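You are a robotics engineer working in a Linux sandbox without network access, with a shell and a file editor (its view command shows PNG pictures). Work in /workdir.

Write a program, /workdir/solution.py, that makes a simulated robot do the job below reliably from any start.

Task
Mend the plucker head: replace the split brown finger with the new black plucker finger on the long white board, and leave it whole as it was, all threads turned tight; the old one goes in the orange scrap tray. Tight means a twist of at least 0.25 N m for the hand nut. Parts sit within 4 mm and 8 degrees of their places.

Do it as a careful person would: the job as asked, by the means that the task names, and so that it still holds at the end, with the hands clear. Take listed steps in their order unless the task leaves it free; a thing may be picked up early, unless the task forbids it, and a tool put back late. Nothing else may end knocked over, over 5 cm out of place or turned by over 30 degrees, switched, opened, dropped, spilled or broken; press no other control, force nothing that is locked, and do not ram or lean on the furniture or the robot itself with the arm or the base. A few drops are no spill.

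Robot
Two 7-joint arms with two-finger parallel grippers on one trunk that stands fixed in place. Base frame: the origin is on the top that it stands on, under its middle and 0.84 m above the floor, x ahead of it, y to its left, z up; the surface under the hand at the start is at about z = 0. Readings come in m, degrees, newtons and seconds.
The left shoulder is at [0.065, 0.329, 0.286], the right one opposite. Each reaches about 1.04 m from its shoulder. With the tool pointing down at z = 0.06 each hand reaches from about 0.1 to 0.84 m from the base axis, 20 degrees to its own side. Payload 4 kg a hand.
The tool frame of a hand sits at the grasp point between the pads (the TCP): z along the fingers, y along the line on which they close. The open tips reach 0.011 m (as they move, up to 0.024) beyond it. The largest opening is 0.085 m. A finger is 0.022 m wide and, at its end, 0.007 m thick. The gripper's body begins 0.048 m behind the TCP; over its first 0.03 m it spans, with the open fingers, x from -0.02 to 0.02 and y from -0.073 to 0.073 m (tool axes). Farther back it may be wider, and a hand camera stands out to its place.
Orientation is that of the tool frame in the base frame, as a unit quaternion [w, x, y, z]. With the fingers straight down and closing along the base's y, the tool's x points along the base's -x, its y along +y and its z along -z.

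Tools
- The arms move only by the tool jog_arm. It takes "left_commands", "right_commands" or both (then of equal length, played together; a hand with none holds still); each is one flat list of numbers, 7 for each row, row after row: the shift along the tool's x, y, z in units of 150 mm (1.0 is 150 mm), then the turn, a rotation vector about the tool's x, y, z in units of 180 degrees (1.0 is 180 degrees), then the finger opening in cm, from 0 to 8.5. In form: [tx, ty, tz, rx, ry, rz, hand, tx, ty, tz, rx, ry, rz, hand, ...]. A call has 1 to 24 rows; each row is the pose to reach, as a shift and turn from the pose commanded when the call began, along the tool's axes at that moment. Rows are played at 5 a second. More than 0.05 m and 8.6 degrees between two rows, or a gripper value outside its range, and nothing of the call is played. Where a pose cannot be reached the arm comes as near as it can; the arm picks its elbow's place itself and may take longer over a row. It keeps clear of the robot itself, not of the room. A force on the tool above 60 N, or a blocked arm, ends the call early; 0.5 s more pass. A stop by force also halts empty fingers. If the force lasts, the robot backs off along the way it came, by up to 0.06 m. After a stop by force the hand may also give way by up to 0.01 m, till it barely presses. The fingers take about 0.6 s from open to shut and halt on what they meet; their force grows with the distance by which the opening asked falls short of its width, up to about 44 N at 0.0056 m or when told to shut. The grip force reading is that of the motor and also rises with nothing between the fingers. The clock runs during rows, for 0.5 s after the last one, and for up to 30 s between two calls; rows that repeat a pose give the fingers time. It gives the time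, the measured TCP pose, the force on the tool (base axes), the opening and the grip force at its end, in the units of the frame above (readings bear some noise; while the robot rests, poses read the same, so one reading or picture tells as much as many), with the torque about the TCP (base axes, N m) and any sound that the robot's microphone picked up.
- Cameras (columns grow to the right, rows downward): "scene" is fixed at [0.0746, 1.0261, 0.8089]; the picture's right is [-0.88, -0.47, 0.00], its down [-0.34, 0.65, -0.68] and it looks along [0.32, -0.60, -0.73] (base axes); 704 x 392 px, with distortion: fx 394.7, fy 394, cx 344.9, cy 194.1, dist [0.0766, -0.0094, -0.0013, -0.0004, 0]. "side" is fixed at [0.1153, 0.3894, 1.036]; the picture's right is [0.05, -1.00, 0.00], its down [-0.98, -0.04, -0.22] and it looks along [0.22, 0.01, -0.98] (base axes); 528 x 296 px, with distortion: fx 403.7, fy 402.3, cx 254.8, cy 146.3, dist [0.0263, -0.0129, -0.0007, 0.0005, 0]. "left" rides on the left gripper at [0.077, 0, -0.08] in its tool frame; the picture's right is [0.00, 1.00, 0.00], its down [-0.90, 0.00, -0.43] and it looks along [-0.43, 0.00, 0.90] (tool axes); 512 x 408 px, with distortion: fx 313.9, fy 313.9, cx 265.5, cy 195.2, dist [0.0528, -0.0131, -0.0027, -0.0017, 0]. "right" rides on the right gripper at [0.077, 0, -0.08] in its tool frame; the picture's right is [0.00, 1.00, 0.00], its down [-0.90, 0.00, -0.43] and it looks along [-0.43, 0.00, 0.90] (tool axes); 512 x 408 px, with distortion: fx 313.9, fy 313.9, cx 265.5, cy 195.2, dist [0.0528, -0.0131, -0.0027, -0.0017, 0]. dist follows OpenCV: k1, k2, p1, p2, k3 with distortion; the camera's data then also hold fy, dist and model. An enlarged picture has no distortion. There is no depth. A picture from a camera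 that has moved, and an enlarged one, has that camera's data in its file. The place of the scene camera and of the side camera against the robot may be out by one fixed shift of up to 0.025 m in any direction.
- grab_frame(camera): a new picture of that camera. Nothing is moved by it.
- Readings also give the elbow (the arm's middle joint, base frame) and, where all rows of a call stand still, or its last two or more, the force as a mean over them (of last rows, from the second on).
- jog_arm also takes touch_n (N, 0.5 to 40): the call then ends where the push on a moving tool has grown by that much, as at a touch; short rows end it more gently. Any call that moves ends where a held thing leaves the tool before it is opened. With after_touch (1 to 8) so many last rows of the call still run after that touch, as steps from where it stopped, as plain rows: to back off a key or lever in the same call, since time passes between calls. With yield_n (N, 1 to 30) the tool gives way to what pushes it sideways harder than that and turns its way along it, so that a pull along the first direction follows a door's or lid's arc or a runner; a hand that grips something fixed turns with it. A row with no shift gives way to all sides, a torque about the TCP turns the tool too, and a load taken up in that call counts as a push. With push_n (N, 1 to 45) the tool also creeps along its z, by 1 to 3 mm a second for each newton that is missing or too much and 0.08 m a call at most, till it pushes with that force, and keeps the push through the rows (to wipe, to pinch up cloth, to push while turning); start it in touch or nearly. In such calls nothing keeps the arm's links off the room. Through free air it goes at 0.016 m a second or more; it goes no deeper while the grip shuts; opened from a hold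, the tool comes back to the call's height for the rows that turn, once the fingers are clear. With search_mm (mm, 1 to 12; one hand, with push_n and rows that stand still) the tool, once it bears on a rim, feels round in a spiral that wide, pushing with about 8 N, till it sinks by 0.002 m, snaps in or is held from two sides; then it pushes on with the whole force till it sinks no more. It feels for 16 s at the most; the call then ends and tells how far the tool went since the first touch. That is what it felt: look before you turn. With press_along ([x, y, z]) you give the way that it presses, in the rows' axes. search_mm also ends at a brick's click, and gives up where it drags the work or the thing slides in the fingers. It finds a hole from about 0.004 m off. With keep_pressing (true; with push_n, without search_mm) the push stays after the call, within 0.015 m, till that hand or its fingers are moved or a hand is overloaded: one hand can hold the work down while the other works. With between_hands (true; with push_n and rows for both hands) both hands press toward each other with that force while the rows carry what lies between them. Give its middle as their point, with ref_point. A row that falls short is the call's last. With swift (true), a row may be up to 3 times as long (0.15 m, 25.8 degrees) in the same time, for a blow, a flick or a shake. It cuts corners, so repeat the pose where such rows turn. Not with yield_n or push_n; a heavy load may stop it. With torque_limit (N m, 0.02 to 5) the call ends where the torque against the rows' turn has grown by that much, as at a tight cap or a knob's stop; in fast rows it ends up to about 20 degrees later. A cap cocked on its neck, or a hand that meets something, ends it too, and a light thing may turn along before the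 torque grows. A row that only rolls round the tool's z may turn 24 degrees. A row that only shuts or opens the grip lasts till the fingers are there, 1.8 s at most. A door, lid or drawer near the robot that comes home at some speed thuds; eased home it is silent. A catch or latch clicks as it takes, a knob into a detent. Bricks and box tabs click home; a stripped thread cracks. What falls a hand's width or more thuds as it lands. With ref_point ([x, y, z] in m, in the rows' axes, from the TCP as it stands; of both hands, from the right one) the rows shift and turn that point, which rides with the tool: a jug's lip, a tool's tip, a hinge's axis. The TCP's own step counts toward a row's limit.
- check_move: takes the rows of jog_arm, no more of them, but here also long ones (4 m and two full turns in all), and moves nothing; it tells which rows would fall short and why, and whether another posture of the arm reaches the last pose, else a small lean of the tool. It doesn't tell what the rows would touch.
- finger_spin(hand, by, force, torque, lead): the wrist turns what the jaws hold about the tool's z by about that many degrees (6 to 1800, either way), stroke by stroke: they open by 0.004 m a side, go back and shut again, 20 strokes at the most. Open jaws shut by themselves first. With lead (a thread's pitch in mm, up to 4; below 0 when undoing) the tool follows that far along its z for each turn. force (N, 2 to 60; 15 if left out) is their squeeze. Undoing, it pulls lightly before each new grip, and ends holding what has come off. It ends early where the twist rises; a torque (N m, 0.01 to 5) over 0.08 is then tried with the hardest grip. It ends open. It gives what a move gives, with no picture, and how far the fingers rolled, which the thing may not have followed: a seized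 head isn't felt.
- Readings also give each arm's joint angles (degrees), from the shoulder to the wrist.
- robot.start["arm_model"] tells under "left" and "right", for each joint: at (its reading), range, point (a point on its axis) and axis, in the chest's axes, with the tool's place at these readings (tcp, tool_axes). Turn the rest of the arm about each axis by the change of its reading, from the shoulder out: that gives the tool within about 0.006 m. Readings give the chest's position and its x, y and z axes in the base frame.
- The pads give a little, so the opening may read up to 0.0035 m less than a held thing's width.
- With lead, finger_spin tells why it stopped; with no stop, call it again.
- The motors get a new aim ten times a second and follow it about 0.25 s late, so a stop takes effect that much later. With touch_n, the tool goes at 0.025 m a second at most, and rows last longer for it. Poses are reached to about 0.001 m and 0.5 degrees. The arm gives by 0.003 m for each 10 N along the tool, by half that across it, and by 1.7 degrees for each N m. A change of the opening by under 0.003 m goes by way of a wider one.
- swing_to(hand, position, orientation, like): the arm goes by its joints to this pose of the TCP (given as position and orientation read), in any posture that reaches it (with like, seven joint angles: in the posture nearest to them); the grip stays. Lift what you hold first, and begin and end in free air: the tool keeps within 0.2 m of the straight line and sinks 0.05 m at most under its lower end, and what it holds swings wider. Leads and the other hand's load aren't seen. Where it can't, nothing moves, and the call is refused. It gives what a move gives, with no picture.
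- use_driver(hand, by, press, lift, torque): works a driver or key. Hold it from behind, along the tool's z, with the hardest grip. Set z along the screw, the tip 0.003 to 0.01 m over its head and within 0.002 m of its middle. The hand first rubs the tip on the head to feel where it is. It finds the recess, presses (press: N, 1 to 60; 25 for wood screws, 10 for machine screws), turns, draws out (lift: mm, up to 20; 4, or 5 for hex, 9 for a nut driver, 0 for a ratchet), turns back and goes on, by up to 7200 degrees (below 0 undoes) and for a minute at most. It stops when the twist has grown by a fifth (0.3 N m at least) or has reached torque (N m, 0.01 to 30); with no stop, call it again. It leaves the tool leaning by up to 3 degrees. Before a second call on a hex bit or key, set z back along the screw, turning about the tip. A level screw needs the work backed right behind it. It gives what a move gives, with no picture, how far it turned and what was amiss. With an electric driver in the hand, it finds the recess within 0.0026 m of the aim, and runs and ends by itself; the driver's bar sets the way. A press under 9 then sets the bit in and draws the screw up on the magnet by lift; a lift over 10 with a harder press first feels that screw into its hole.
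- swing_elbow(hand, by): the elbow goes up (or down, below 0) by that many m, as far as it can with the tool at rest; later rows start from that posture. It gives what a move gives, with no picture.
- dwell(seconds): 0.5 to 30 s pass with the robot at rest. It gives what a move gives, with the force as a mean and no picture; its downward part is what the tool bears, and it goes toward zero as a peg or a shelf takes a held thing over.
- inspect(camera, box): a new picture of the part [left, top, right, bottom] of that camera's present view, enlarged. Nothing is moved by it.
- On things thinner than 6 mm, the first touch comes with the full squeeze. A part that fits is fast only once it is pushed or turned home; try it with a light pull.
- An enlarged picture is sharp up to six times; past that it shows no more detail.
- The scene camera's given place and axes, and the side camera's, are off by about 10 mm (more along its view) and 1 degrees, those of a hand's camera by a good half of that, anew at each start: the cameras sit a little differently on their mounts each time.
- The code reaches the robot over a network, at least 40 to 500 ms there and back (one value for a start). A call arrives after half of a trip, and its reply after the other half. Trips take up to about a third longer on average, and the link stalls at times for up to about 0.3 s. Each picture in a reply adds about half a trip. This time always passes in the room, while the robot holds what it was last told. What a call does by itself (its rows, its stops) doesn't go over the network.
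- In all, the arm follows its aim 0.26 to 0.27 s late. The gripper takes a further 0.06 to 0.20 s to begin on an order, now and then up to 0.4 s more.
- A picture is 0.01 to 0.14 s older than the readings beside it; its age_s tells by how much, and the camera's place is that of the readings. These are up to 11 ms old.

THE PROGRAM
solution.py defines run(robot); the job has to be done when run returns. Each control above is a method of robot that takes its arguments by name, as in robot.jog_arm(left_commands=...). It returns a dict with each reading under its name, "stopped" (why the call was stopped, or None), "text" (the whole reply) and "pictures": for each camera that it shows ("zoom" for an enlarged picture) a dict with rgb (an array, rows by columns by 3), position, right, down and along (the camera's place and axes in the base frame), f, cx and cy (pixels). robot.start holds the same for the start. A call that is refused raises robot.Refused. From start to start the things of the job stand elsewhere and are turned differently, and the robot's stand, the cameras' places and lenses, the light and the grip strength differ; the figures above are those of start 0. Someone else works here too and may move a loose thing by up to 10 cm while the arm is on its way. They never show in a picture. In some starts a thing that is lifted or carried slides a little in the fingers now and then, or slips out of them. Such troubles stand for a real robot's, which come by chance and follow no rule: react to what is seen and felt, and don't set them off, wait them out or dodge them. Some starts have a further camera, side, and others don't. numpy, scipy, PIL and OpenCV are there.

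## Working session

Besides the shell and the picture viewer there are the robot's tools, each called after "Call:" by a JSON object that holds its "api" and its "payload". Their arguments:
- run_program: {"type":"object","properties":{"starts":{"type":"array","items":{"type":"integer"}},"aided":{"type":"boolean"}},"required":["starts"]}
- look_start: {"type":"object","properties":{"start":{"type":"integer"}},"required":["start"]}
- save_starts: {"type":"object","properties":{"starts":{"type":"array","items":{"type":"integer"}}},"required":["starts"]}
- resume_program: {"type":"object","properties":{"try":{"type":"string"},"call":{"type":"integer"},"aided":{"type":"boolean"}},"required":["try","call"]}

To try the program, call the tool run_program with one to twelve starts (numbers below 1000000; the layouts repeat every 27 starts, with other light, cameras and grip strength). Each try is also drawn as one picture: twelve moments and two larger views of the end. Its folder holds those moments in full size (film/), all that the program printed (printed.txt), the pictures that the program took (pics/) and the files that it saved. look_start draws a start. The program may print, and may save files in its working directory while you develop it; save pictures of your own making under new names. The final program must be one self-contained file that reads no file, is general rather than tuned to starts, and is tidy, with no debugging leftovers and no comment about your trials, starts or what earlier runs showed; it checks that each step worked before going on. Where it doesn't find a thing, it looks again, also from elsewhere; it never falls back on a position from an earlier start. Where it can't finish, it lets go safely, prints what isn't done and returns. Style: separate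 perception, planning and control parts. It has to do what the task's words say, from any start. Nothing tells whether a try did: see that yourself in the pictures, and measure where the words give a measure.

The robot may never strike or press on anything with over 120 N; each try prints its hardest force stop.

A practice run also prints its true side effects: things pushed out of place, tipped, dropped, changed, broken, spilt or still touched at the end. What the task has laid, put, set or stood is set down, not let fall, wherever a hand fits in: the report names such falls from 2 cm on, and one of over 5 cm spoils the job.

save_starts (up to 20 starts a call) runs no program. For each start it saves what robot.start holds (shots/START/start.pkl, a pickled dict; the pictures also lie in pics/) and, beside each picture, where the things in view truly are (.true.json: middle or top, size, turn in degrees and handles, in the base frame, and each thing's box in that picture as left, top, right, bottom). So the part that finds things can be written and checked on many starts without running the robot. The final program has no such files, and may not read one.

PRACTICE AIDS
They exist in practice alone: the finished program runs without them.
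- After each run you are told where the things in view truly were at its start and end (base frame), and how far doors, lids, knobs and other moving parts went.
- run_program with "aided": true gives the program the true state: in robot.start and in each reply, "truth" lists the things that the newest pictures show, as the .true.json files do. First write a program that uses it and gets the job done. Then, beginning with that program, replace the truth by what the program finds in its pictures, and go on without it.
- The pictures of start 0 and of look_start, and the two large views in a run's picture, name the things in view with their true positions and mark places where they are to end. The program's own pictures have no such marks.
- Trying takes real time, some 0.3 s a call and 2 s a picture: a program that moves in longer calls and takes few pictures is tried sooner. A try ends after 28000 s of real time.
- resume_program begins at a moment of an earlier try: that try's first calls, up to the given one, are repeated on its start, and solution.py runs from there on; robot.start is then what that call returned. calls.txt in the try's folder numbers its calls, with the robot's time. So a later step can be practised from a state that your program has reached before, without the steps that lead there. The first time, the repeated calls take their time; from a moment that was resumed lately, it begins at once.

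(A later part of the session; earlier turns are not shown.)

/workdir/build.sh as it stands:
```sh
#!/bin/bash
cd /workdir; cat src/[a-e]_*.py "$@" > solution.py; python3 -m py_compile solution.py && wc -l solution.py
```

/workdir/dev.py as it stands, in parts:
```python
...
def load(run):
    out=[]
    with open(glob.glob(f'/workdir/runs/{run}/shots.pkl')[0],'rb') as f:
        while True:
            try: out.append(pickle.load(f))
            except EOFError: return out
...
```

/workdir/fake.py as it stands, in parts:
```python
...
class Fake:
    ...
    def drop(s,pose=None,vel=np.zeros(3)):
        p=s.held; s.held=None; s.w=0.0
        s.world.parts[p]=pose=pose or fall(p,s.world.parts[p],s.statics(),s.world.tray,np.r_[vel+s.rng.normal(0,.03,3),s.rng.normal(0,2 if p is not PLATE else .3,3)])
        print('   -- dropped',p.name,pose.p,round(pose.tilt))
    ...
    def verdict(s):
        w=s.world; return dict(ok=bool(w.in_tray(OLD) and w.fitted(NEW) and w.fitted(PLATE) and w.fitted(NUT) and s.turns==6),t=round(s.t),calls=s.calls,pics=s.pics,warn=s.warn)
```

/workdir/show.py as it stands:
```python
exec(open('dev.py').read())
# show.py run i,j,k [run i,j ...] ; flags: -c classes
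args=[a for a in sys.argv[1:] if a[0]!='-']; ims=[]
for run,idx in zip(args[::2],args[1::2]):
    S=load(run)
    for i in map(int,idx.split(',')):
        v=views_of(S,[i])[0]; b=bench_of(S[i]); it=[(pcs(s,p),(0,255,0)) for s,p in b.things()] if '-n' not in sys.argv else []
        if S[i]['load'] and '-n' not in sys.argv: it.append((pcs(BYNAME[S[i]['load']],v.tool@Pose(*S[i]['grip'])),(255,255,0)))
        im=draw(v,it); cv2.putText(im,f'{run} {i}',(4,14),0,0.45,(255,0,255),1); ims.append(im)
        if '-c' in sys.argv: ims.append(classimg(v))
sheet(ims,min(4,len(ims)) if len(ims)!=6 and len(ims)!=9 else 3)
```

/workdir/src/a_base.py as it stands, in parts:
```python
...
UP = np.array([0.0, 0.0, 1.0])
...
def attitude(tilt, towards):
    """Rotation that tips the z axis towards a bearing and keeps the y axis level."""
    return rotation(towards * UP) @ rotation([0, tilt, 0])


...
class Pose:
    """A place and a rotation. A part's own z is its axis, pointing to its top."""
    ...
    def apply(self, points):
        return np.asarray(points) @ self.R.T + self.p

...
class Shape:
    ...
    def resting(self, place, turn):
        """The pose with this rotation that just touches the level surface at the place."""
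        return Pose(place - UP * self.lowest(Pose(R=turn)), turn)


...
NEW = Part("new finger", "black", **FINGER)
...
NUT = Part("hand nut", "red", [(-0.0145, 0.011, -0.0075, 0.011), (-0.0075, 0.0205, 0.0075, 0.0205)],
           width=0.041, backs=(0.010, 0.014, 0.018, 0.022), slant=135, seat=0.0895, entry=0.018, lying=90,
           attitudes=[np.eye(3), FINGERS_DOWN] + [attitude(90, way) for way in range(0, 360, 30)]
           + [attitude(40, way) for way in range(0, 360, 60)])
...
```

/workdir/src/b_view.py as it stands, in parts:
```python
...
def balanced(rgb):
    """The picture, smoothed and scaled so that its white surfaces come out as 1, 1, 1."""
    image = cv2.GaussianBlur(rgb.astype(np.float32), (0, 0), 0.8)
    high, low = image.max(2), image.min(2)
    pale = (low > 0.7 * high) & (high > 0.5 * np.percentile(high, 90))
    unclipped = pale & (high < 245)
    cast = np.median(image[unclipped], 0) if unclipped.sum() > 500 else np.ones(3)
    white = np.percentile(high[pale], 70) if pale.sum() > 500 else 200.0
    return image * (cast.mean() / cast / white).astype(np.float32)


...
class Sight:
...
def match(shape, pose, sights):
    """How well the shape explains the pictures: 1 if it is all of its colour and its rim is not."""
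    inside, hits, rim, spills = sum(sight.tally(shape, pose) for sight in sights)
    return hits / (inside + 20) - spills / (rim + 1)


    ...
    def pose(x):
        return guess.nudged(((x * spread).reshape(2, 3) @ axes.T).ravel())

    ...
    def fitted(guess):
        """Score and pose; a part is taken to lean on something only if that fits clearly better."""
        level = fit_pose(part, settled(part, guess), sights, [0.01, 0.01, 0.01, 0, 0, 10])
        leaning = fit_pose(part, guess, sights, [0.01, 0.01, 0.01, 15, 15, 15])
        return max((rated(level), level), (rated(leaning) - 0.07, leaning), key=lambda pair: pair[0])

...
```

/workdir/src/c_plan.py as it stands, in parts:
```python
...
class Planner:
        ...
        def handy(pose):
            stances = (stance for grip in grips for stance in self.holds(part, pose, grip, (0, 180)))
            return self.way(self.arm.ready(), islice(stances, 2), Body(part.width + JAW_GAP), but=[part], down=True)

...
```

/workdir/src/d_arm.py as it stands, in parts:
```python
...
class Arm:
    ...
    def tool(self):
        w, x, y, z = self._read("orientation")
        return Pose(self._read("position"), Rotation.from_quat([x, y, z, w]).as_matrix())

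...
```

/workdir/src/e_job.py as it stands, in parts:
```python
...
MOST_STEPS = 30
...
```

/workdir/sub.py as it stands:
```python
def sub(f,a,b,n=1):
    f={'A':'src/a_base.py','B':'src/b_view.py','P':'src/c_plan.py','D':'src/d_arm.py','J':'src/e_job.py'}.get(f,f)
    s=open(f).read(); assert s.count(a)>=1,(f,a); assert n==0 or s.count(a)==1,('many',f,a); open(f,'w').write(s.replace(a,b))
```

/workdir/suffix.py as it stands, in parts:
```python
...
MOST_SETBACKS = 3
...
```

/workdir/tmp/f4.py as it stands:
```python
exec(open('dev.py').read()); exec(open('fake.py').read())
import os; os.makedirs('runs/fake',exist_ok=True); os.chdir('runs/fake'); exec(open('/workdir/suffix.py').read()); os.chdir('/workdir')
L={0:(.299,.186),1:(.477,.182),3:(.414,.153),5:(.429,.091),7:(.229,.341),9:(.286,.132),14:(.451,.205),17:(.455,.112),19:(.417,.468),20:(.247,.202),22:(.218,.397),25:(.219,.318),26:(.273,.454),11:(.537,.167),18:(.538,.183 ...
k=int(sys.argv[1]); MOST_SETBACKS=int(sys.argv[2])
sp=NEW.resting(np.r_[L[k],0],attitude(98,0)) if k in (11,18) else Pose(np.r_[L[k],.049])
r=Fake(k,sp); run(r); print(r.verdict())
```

View /workdir/tmp/a.png

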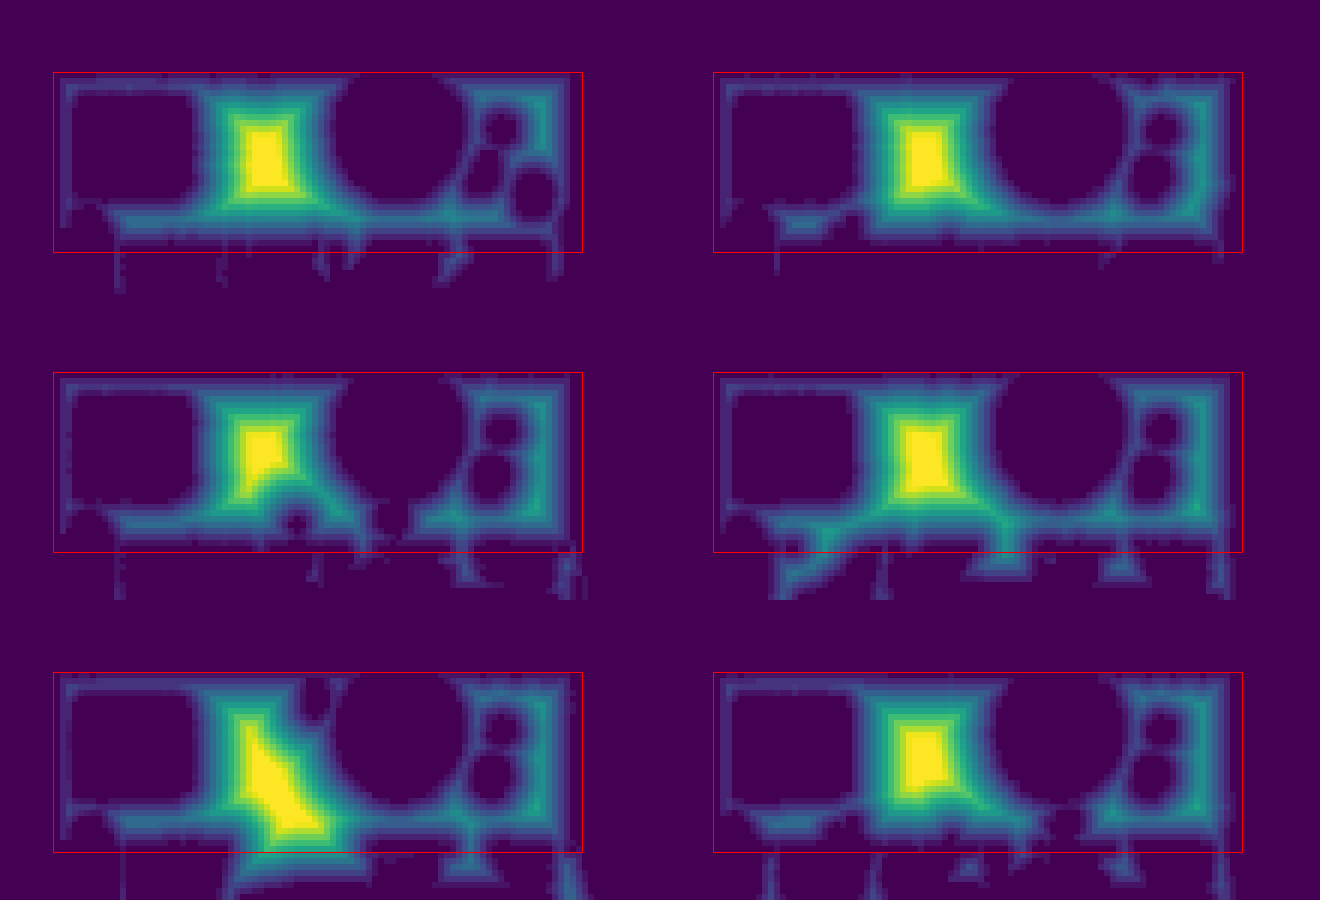

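```bash
cd /workdir && cat > tmp/w1.py <<'EOF'
exec(open('dev.py').read())
for run in ['016_start0','016_start11','016_start1','016_start19']:
    S=load(run); W=[];C=[]
    for d in S:
        image = cv2.GaussianBlur(d['pic']['rgb'].astype(np.float32), (0, 0), 0.8)
        high, low = image.max(2), image.min(2)
        pale = (low > 0.7 * high) & (high > 0.5 * np.percentile(high, 90)); un=pale&(high<245)
        c=np.median(image[un],0); W.append(int(np.percentile(high[pale],70))); C.append(c/c.mean())
    print(run,W); print(np.mean(C,0),np.std(C,0)*100)
EOF
python3 tmp/w1.py; python3 show.py -c 016_start11 11,12 016_start1 11,12
```

```text
016_start0 [200, 210, 219, 220, 219, 216, 243, 224, 236, 210, 218, 193, 216, 218, 210, 189, 208, 208, 204, 169, 197, 236, 221, 226, 220, 224, 198, 222, 185, 218, 219, 196, 191, 212, 212, 224, 212, 203, 205, 198, 227, 228, 230, 209, 187, 225, 203, 194, 226, 201, 225, 224, 165, 210, 164, 241, 228, 198, 216, 206, 204, 214, 191, 183, 208, 215, 215, 213, 206, 204, 214, 220, 206, 215, 220, 216, 219, 175, 204, 209, 216, 224, 226, 205]
[1.04 1.03 0.94] [1.01 0.44 1.38]
016_start11 [210, 244, 254, 239, 237, 247, 245, 246, 239, 225, 245, 221, 228, 252, 246, 209, 242, 231, 243, 213, 254, 237, 230, 240, 248, 225, 210, 229, 232, 217, 250, 217, 215, 244, 226, 225, 246, 235, 208, 194, 247, 232, 205, 223, 233, 239, 220, 235, 195, 207, 212, 223, 229, 224, 218, 252, 226, 234, 235, 239, 202, 211, 229, 214, 226]
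[1.11 0.99 0.91] [0.84 0.39 1.14]
016_start1 [200, 220, 208, 224, 219, 214, 218, 223, 207, 222, 208, 199, 211, 208, 208, 191, 203, 203, 206, 197, 232, 231, 216, 199, 226, 205, 220, 203, 229, 204, 213, 219, 190, 196, 222, 210, 210, 228, 179, 202, 204, 190, 218, 195, 210, 228, 216, 215, 212, 199, 218, 189, 209, 212, 196, 212, 209, 218, 195, 201, 198, 195, 201, 182, 226]
[1.02 1.02 0.96] [0.5 0.2 0.5]
016_start19 [233, 242, 224, 231, 240, 230, 224, 234, 217, 222, 234, 222, 227, 232, 254, 235, 248, 236, 225, 236, 244, 246, 225, 254, 254, 220, 220, 246, 221, 238, 232, 242, 224, 230, 237, 220, 253, 232, 250, 242, 249, 223, 241, 218, 225, 229, 239, 242, 234, 234, 234, 243, 223, 246, 223, 246, 230, 222, 249, 244, 254, 236, 229, 222, 243]
[0.96 1.01 1.02] [0.57 0.15 0.59]
```

View /workdir/tmp/a.png

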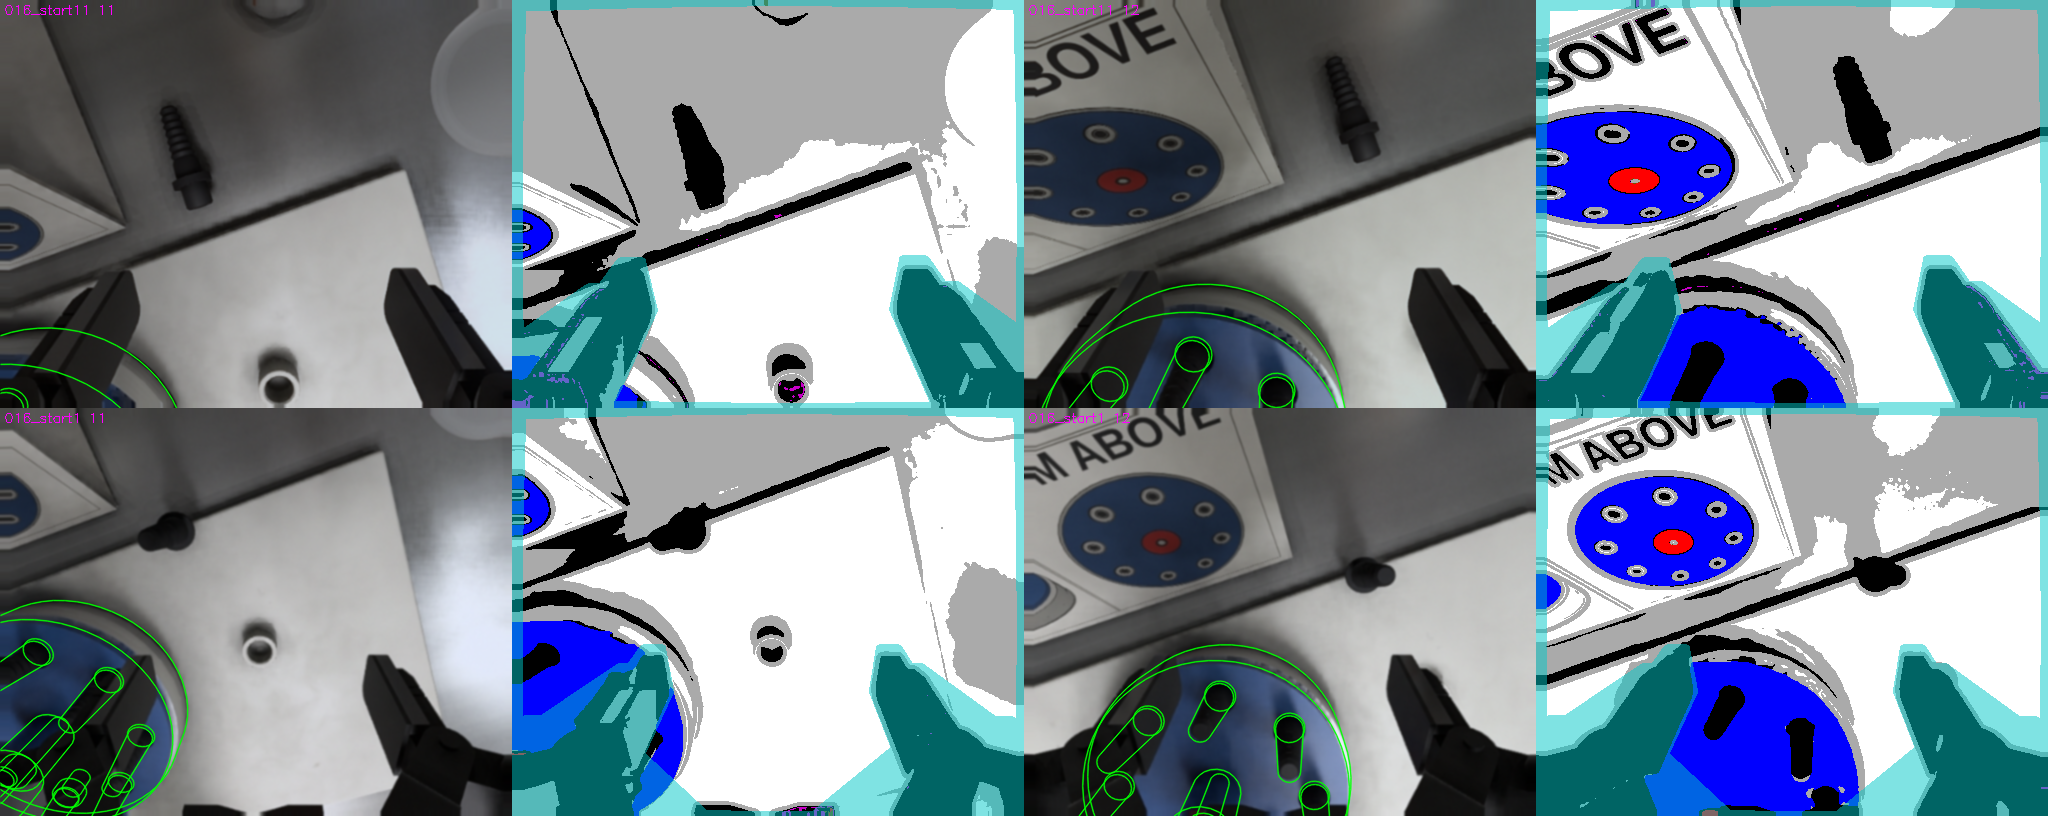

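```bash
cd /workdir && python3 - <<'EOF'
from sub import sub
sub('B',"    white = np.percentile(high[pale], 70) if pale.sum() > 500 else 200.0\n","    white = max(np.percentile(high[pale], 70), 160.0) if pale.sum() > 500 else 200.0\n")
exec(open('dev.py').read())
W=[]
for f in sorted(glob.glob('shots/*/start.pkl')):
    rgb=pickle.load(open(f,'rb'))['pictures']['left']['rgb']; image = cv2.GaussianBlur(rgb.astype(np.float32), (0, 0), 0.8)
    high, low = image.max(2), image.min(2); pale = (low > 0.7 * high) & (high > 0.5 * np.percentile(high, 90)); W.append((int(np.percentile(high[pale],70)),int(rgb.mean())))
print(W)
S=load('016_start0'); print([int(d['pic']['rgb'].mean()) for d in S])
EOF
python3 tmp/f4.py 18 3 | tail -1; grep -n "move_part\|grasping\|> grasp\|> set_down\|SETB" runs/fake/log.txt | cut -c1-250 | sed -n '12,70p'
```

```text
[(193, 121), (191, 121), (198, 124), (249, 139), (222, 138), (214, 140), (226, 128), (224, 139), (236, 145), (225, 136), (207, 126), (237, 146), (196, 123), (220, 136), (203, 117), (185, 120), (254, 160), (216, 139), (193, 121), (205, 125), (201, 132), (215, 131), (203, 131), (208, 116), (213, 134), (186, 125), (216, 131), (237, 157), (254, 165), (186, 117), (238, 147), (215, 132)]
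[114, 135, 136, 140, 122, 134, 157, 135, 129, 131, 137, 130, 122, 105, 114, 109, 133, 130, 130, 118, 133, 147, 139, 109, 96, 144, 130, 150, 118, 129, 123, 110, 115, 136, 131, 136, 144, 130, 134, 122, 122, 119, 130, 119, 117, 153, 131, 130, 136, 118, 130, 131, 97, 119, 96, 135, 127, 119, 139, 126, 121, 144, 123, 124, 134, 139, 139, 117, 139, 131, 138, 145, 104, 111, 107, 136, 139, 124, 139, 140, 145, 104, 142, 130]
{'ok': True, 't': 821, 'calls': 235, 'pics': 103, 'warn': []}
190:  > set_down [<[339.8 769.9  28.7] t98.0>-123 s57>, <[339.8 769.9  28.7] t98.0>-153 s27>, <[339.8 769.9  28.7] t98.0>-93 s87> ..32]
243: > move_part new finger in its place
244:  = grasping  new finger [<[307.1 356.   64.2] t0.0>0 s157>] 35 -> None (0.1s)
245:  = grasping  new finger [<[360.   90.   49.2] t0.0>0 s157>, <[280.  220.   49.2] t0.0>0 s157>, <[320.  200.   49.2] t0.0>0 s157> ..5] 60 -> None (0.1s)
246:  = grasping  new finger [<[360.   90.   24.7] t98.0>-150 s30>, <[360.   90.   24.7] t98.0>-120 s60>, <[360.   90.   24.7] t98.0>-90 s90> ..8] 180 -> [ 532.2  183.    28.2   -0.   -32.  -180. ] (0.5s)
247:  > grasp new finger [ 532.2  183.    28.2   -0.   -32.  -180. ]
259:  > set_down [<[360.   90.   24.7] t98.0>-150 s30>, <[360.   90.   24.7] t98.0>-120 s60>, <[360.   90.   24.7] t98.0>-90 s90> ..8]
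313: > move_part new finger in its place
314:  = grasping  new finger [<[307.1 356.   64.2] t0.0>0 s158>] 35 -> None (0.1s)
315:  = grasping  new finger [<[280.  220.   49.2] t0.0>0 s158>, <[320.  200.   49.2] t0.0>0 s158>, <[290.   80.   49.2] t0.0>0 s158> ..5] 60 -> [359.7  64.   38.8  53.    0.2  90.2] (0.2s)
316:  > grasp new finger [359.7  64.   38.8  53.    0.2  90.2]
328:  > set_down [<[280.  220.   49.2] t0.0>0 s158>, <[320.  200.   49.2] t0.0>0 s158>, <[290.   80.   49.2] t0.0>0 s158> ..5]
379: > move_part new finger in its place
380:  = grasping  new finger [<[307.1 356.   64.2] t0.0>0 s158>] 35 -> [279.9 220.2  69.    0.   -0.  -26.7] (0.3s)
381:  > grasp new finger [279.9 220.2  69.    0.   -0.  -26.7]
440: > move_part finger plate in its place
441:  = grasping  finger plate [<[369.9 330.   69.2] t0.0>0 s158>] 35 -> [329.9 549.9  51.1   0.   -0.   37.5] (0.2s)
442:  > grasp finger plate [329.9 549.9  51.1   0.   -0.   37.5]
501: > move_part hand nut in its place
502:  = grasping  hand nut [<[370.  330.  103.7] t0.0>0 s157>] 0 -> [279.8 150.1  38.5   0.   -0.  -45. ] (0.2s)
503:  > grasp hand nut [279.8 150.1  38.5   0.   -0.  -45. ]
```

```bash
cd /workdir && cat > tmp/e7.py <<'EOF'
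from sub import sub
sub('A','''    def things(self, but=()):''','''    def overhang(self, points):
        """How far low points stand out beyond the board, where there may be things that are not known."""
        low, board = points[points[:, 2] < 0.16, :2], self.room[self.room[:, 2] > 0.01, :2]
        return np.maximum(board.min(0) - low, low - board.max(0)).max(initial=0) if len(board) else 0

    def things(self, but=()):''')
sub('P','''                choices.append((tightness + wound / 90 + 6 * abs(tool.R[2, 1]), stance))
''','''                cost = tightness + wound / 90 + 6 * abs(tool.R[2, 1]) + 25 * self.bench.overhang(points)
                choices.append((cost, stance))
''')
sub('P','''        def handy(pose):
''','''        def handy(pose):
            if self.bench.overhang(pose.apply([0.09 * UP])):
                return False
''')
sub('J','min(idle.tool.p[1], -0.22)','min(idle.tool.p[1], -0.3)')
EOF
python3 tmp/e7.py; cat > tmp/f5.py <<'EOF'
# random drops in the fake: f5.py seed ...
exec(open('dev.py').read()); exec(open('fake.py').read())
import os,io,contextlib
seed=int(sys.argv[1]); os.makedirs(f'runs/fake_{seed}',exist_ok=True); os.chdir(f'runs/fake_{seed}'); exec(open('/workdir/suffix.py').read()); os.chdir('/workdir')
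L={0:(.299,.186),1:(.477,.182),3:(.414,.153),5:(.429,.091),7:(.229,.341),9:(.286,.132),14:(.451,.205),17:(.455,.112),19:(.417,.468),20:(.247,.202),22:(.218,.397),25:(.219,.318),26:(.273,.454),11:(.537,.167),18:(.538,.183)}
rng=np.random.default_rng(seed); k=rng.choice(list(L)); MOST_SETBACKS=9; MOST_STEPS=40
sp=NEW.resting(np.r_[L[k],0],attitude(98,0)) if k in (11,18) else Pose(np.r_[L[k],.049])
st=dict(part=None,left=0,n=0,drops=0)
def hook(s):
    if s.held is not st['part']: st.update(part=s.held,n=0,left=rng.uniform(0.02,0.3) if s.held and rng.random()<0.6 and st['drops']<4 else 9)
    if s.held and not (s.held is NUT and s.turns>0) and not s.world.fitted(s.held,above=s.held.entry):
        p=s.tool.p
        if 'p' in st and st['n']: st['left']-=np.linalg.norm(p-st['p'])
        st['p']=p; st['n']+=1
        if st['left']<0: print('   (at',s.world.parts[s.held].p,')'); s.drop(vel=s.vel); st['drops']+=1; return True
r=Fake(k,sp,hook); t=time.time(); run(r); print('RESULT',seed,k,r.verdict(),round(time.time()-t))
EOF
mkdir -p tmp/fk; cat > tmp/batch.sh <<'EOF'
#!/bin/bash
cd /workdir; rm -rf tmp/snap; mkdir -p tmp/snap; cp -r src tmp/snap/
seq $1 $2 | OMP_NUM_THREADS=1 xargs -P 2 -I{} sh -c 'python3 tmp/f5.py {} > tmp/fk/{}.txt 2>&1'
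EOF
chmod +x tmp/batch.sh; ./build.sh suffix.py; (nohup tmp/batch.sh 1 40 >/dev/null 2>&1 &); sleep 150; cat tmp/fk/1.txt tmp/fk/2.txt
```

```text
1552 solution.py
Putting the hand nut aside.
Putting the finger plate aside.
   (at [0.3 0.6 0.1] )
   -- dropped finger plate [0.3 0.5 0. ] 0
Setback: the finger plate slipped out of the jaws.
Putting the split finger in its place.
   (at [0.3 0.4 0.2] )
   -- dropped split finger [0.3 0.4 0. ] 98
Setback: the split finger slipped out of the jaws.
Putting the split finger in its place.
Putting the new finger in its place.
   (at [0.4 0.4 0.2] )
   -- dropped new finger [0.4 0.5 0. ] 98
Setback: the new finger slipped out of the jaws.
Putting the new finger in its place.
   (at [0.4 0.4 0.2] )
   -- dropped new finger [0.4 0.3 0.1] 98
Setback: the new finger slipped out of the jaws.
Putting the new finger in its place.
Setback: there is no way to take hold of the new finger.
Putting the new finger in its place.
Setback: there is no way to take hold of the new finger.
Putting the new finger in its place.
Setback: there is no way to take hold of the new finger.
Putting the new finger in its place.
Setback: there is no way to take hold of the new finger.
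Not done: the new finger is not fitted; the plate is not on; the nut is not tight.
RESULT 1 17 {'ok': False, 't': 601, 'calls': 208, 'pics': 105, 'warn': []} 68
Putting the hand nut aside.
   (at [0.3 0.2 0.1] )
   -- dropped hand nut [0.3 0.2 0. ] 0
Setback: the hand nut slipped out of the jaws.
Putting the finger plate aside.
   (at [0.3 0.5 0.2] )
   -- dropped finger plate [0.4 0.5 0. ] 0
Setback: the finger plate slipped out of the jaws.
Putting the split finger in its place.
   settles from [0.3 0.8 0. ] 55 to [0.3 0.8 0. ] 98
Putting the new finger in its place.
   (at [0.3 0.5 0.1] )
   -- dropped new finger [0.3 0.5 0. ] 0
Setback: the new finger slipped out of the jaws.
Putting the new finger in its place.
   (at [0.3 0.4 0.1] )
   -- dropped new finger [0.3 0.4 0.1] 0
Setback: the new finger slipped out of the jaws.
Putting the finger plate in its place.
Putting the hand nut in its place.
The plucker head is mended.
RESULT 2 26 {'ok': True, 't': 755, 'calls': 208, 'pics': 94, 'warn': []} 41
```

```bash
cd /workdir; ps aux | grep -E "f5.py|batch" | grep -v grep; grep -H RESULT tmp/fk/*.txt | cut -c1-250; wc -l src/*.py; cat build.sh; cat suffix.py
```

```text
agent     3413  0.0  0.1   5260  4112 ?        S    15:38   0:00 /bin/bash tmp/batch.sh 1 40
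agent     3419  0.0  0.0   3660  2396 ?        S    15:38   0:00 xargs -P 2 -I{} sh -c python3 tmp/f5.py {} > tmp/fk/{}.txt 2>&1
agent     3436  0.0  0.1   5260  4260 ?        S    15:39   0:00 sh -c python3 tmp/f5.py 5 > tmp/fk/5.txt 2>&1
agent     3440  0.0  0.1   5260  4244 ?        S    15:39   0:00 sh -c python3 tmp/f5.py 6 > tmp/fk/6.txt 2>&1
tmp/fk/1.txt:RESULT 1 17 {'ok': False, 't': 601, 'calls': 208, 'pics': 105, 'warn': []} 68
tmp/fk/2.txt:RESULT 2 26 {'ok': True, 't': 755, 'calls': 208, 'pics': 94, 'warn': []} 41
tmp/fk/3.txt:RESULT 3 26 {'ok': True, 't': 785, 'calls': 222, 'pics': 101, 'warn': []} 45
tmp/fk/4.txt:RESULT 4 22 {'ok': True, 't': 759, 'calls': 207, 'pics': 95, 'warn': []} 39
  288 src/a_base.py
  358 src/b_view.py
  280 src/c_plan.py
  163 src/d_arm.py
  380 src/e_job.py
 1469 total
#!/bin/bash
cd /workdir; cat src/[a-e]_*.py "$@" > solution.py; python3 -m py_compile solution.py && wc -l solution.py


# ---------------------------------------------------------------- development only
import pickle, time, traceback, functools
np.set_printoptions(suppress=True, precision=1, linewidth=250)
LOG = open('log.txt', 'w'); SHOTS = open('shots.pkl', 'wb'); DEV = dict(n=0, depth=0, truth=None, setbacks=0, calls=0)
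NAMES = {'split brown finger': OLD, 'black plucker finger': NEW, 'hand nut': NUT, 'finger plate': PLATE, 'plucker hub': HUB}
def log(*a): print(' ' * DEV['depth'], *a, file=LOG); LOG.flush()
def fmt(x):
    if isinstance(x, Pose): return f'<{x.p*1000} t{x.tilt:.1f}>{bearing(x.axis):.0f} s{x.spin:.0f}>'
    if isinstance(x, Way): return ('READY ' if x.ready else '') + fmt(x.end.stance)
    if isinstance(x, Posture): return ''
    if isinstance(x, Shape): return x.name
    if isinstance(x, np.ndarray): return str(np.r_[x[:3] * 1000, x[3:]])
    if isinstance(x, (list, tuple)): return '[' + ', '.join(fmt(i) for i in x[:3]) + (f' ..{len(x)}]' if len(x) > 3 else ']')
    if isinstance(x, View): return f'v{x.n}'
    if isinstance(x, float): return f'{x:.4f}'
    return str(x)[:40]
def true(part, near=None):
    c = [t for t in DEV['truth'] or [] if NAMES.get(t['name']) is part and 'centre' in t]
    if part is NEW:
        ring = [np.array([.37, .33]) + 0.068 * heading(22.5 + 45 * k)[:2] for k in range(8) if k != 3]
        c = [t for t in c if min(np.hypot(*(np.array(t['centre'][:2]) - r)) for r in ring) > 0.008 or t['centre'][2] > 0.07]
    return [(t['centre'], t['tilt'], t['yaw']) for t in c]
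_call0 = Arm._call
def _call(self, tool, **a):
    DEV['calls'] += 1
    try: return _call0(self, tool, **a)
    finally:
        r = self.reading; k = self.side
        rows = len(a.get(k + '_commands', [])) // 7
        log('#%d' % DEV['calls'], tool, rows or '', {x: y for x, y in a.items() if x in ('touch_n', 'push_n', 'search_mm', 'by', 'torque', 'torque_limit')} or '', 't', r['t'], fmt(self.stance), 'w', self.width, 'F', r[k + '_ft_force'], 'J', self.joints.round().astype(int), (r['stopped'] or '')[:90])
Arm._call = _call
def picture(self):
    DEV['calls'] += 1
    r = self.robot.grab_frame(camera=self.side); DEV['truth'] = r.get('truth'); DEV['pic'] = r['pictures'][self.side]
    return DEV['pic']['rgb']
Arm.picture = picture
_look0 = Job.look
def look(self):
    v = _look0(self); v.n = DEV['n']; DEV['n'] += 1; b = self.bench; pr = lambda p: p and (p.p, p.R)
    pickle.dump(dict(n=v.n, pic=DEV['pic'], p=v.tool.p, R=v.tool.R, w=self.arm.width, truth=DEV['truth'], mount=pr(self.camera.mount), hub=pr(b.hub), tray=pr(b.tray),
                     parts={k.name: pr(p) for k, p in b.parts.items()}, load=self.arm.load and self.arm.load.name, grip=pr(self.grip)), SHOTS); SHOTS.flush()
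    log('#%d' % DEV['calls'], 'LOOK', v.n); return v
Job.look = look
def traced(owner, name, after=None):
    f = getattr(owner, name) if owner else globals()[name]
    @functools.wraps(f)
    def g(*a, **k):
        args = [x for x in a if not isinstance(x, (Job, Arm, Planner, Bench, Camera))]
        if owner in (Job, Arm): log('>', name, *map(fmt, args))
        DEV['depth'] += 1; t = time.time()
        try: out = f(*a, **k)
        except Setback as e:
            log('SETBACK', e); raise
        finally: DEV['depth'] -= 1
        if owner not in (Job, Arm): log('=', name, *map(fmt, args), '->', fmt(out), f'({time.time() - t:.1f}s)')
        if after: after(out, *a)
        return out
    setattr(owner, name, g) if owner else globals().__setitem__(name, g)
def fit_log(out, part, views, bench, *a):
    log('  TRUE', true(part), 'match', [round(match(part, p, [Sight(v, part.colour, bench.things(but=[part])) for v in views]), 2) for p in out])
def grip_log(out, part, grip, view, bench): log('  TRUE', true(part), 'was', fmt(view.tool @ grip), 'now', out and fmt(view.tool @ out))
for n in 'get_ready look_over_bench find_head check_head locate grasp lift bring release set_down insert move_part recover take_stock'.split(): traced(Job, n)
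for n in 'unscrew start_thread tighten feel_for_hole'.split(): traced(Arm, n)
for n in 'find_whole_head calibrate find_tray nut_way_up odd_sockets'.split(): traced(None, n)
traced(None, 'find_hub', lambda *a: log('  TRUE', true(HUB)))
traced(None, 'find_part', fit_log); traced(None, 'check_grip', grip_log)
traced(Planner, 'grasping')
_recover0 = Job.recover
class Enough(Exception): pass
def recover(self):
    DEV['setbacks'] += 1
    if DEV['setbacks'] > MOST_SETBACKS: raise Enough
    _recover0(self)
Job.recover = recover
MOST_SETBACKS = 3
_run0 = run
def run(robot):
    try: _run0(robot)
    except Enough: print('ENOUGH')
    except Exception:
        log(traceback.format_exc()); print(traceback.format_exc()[-500:])
```

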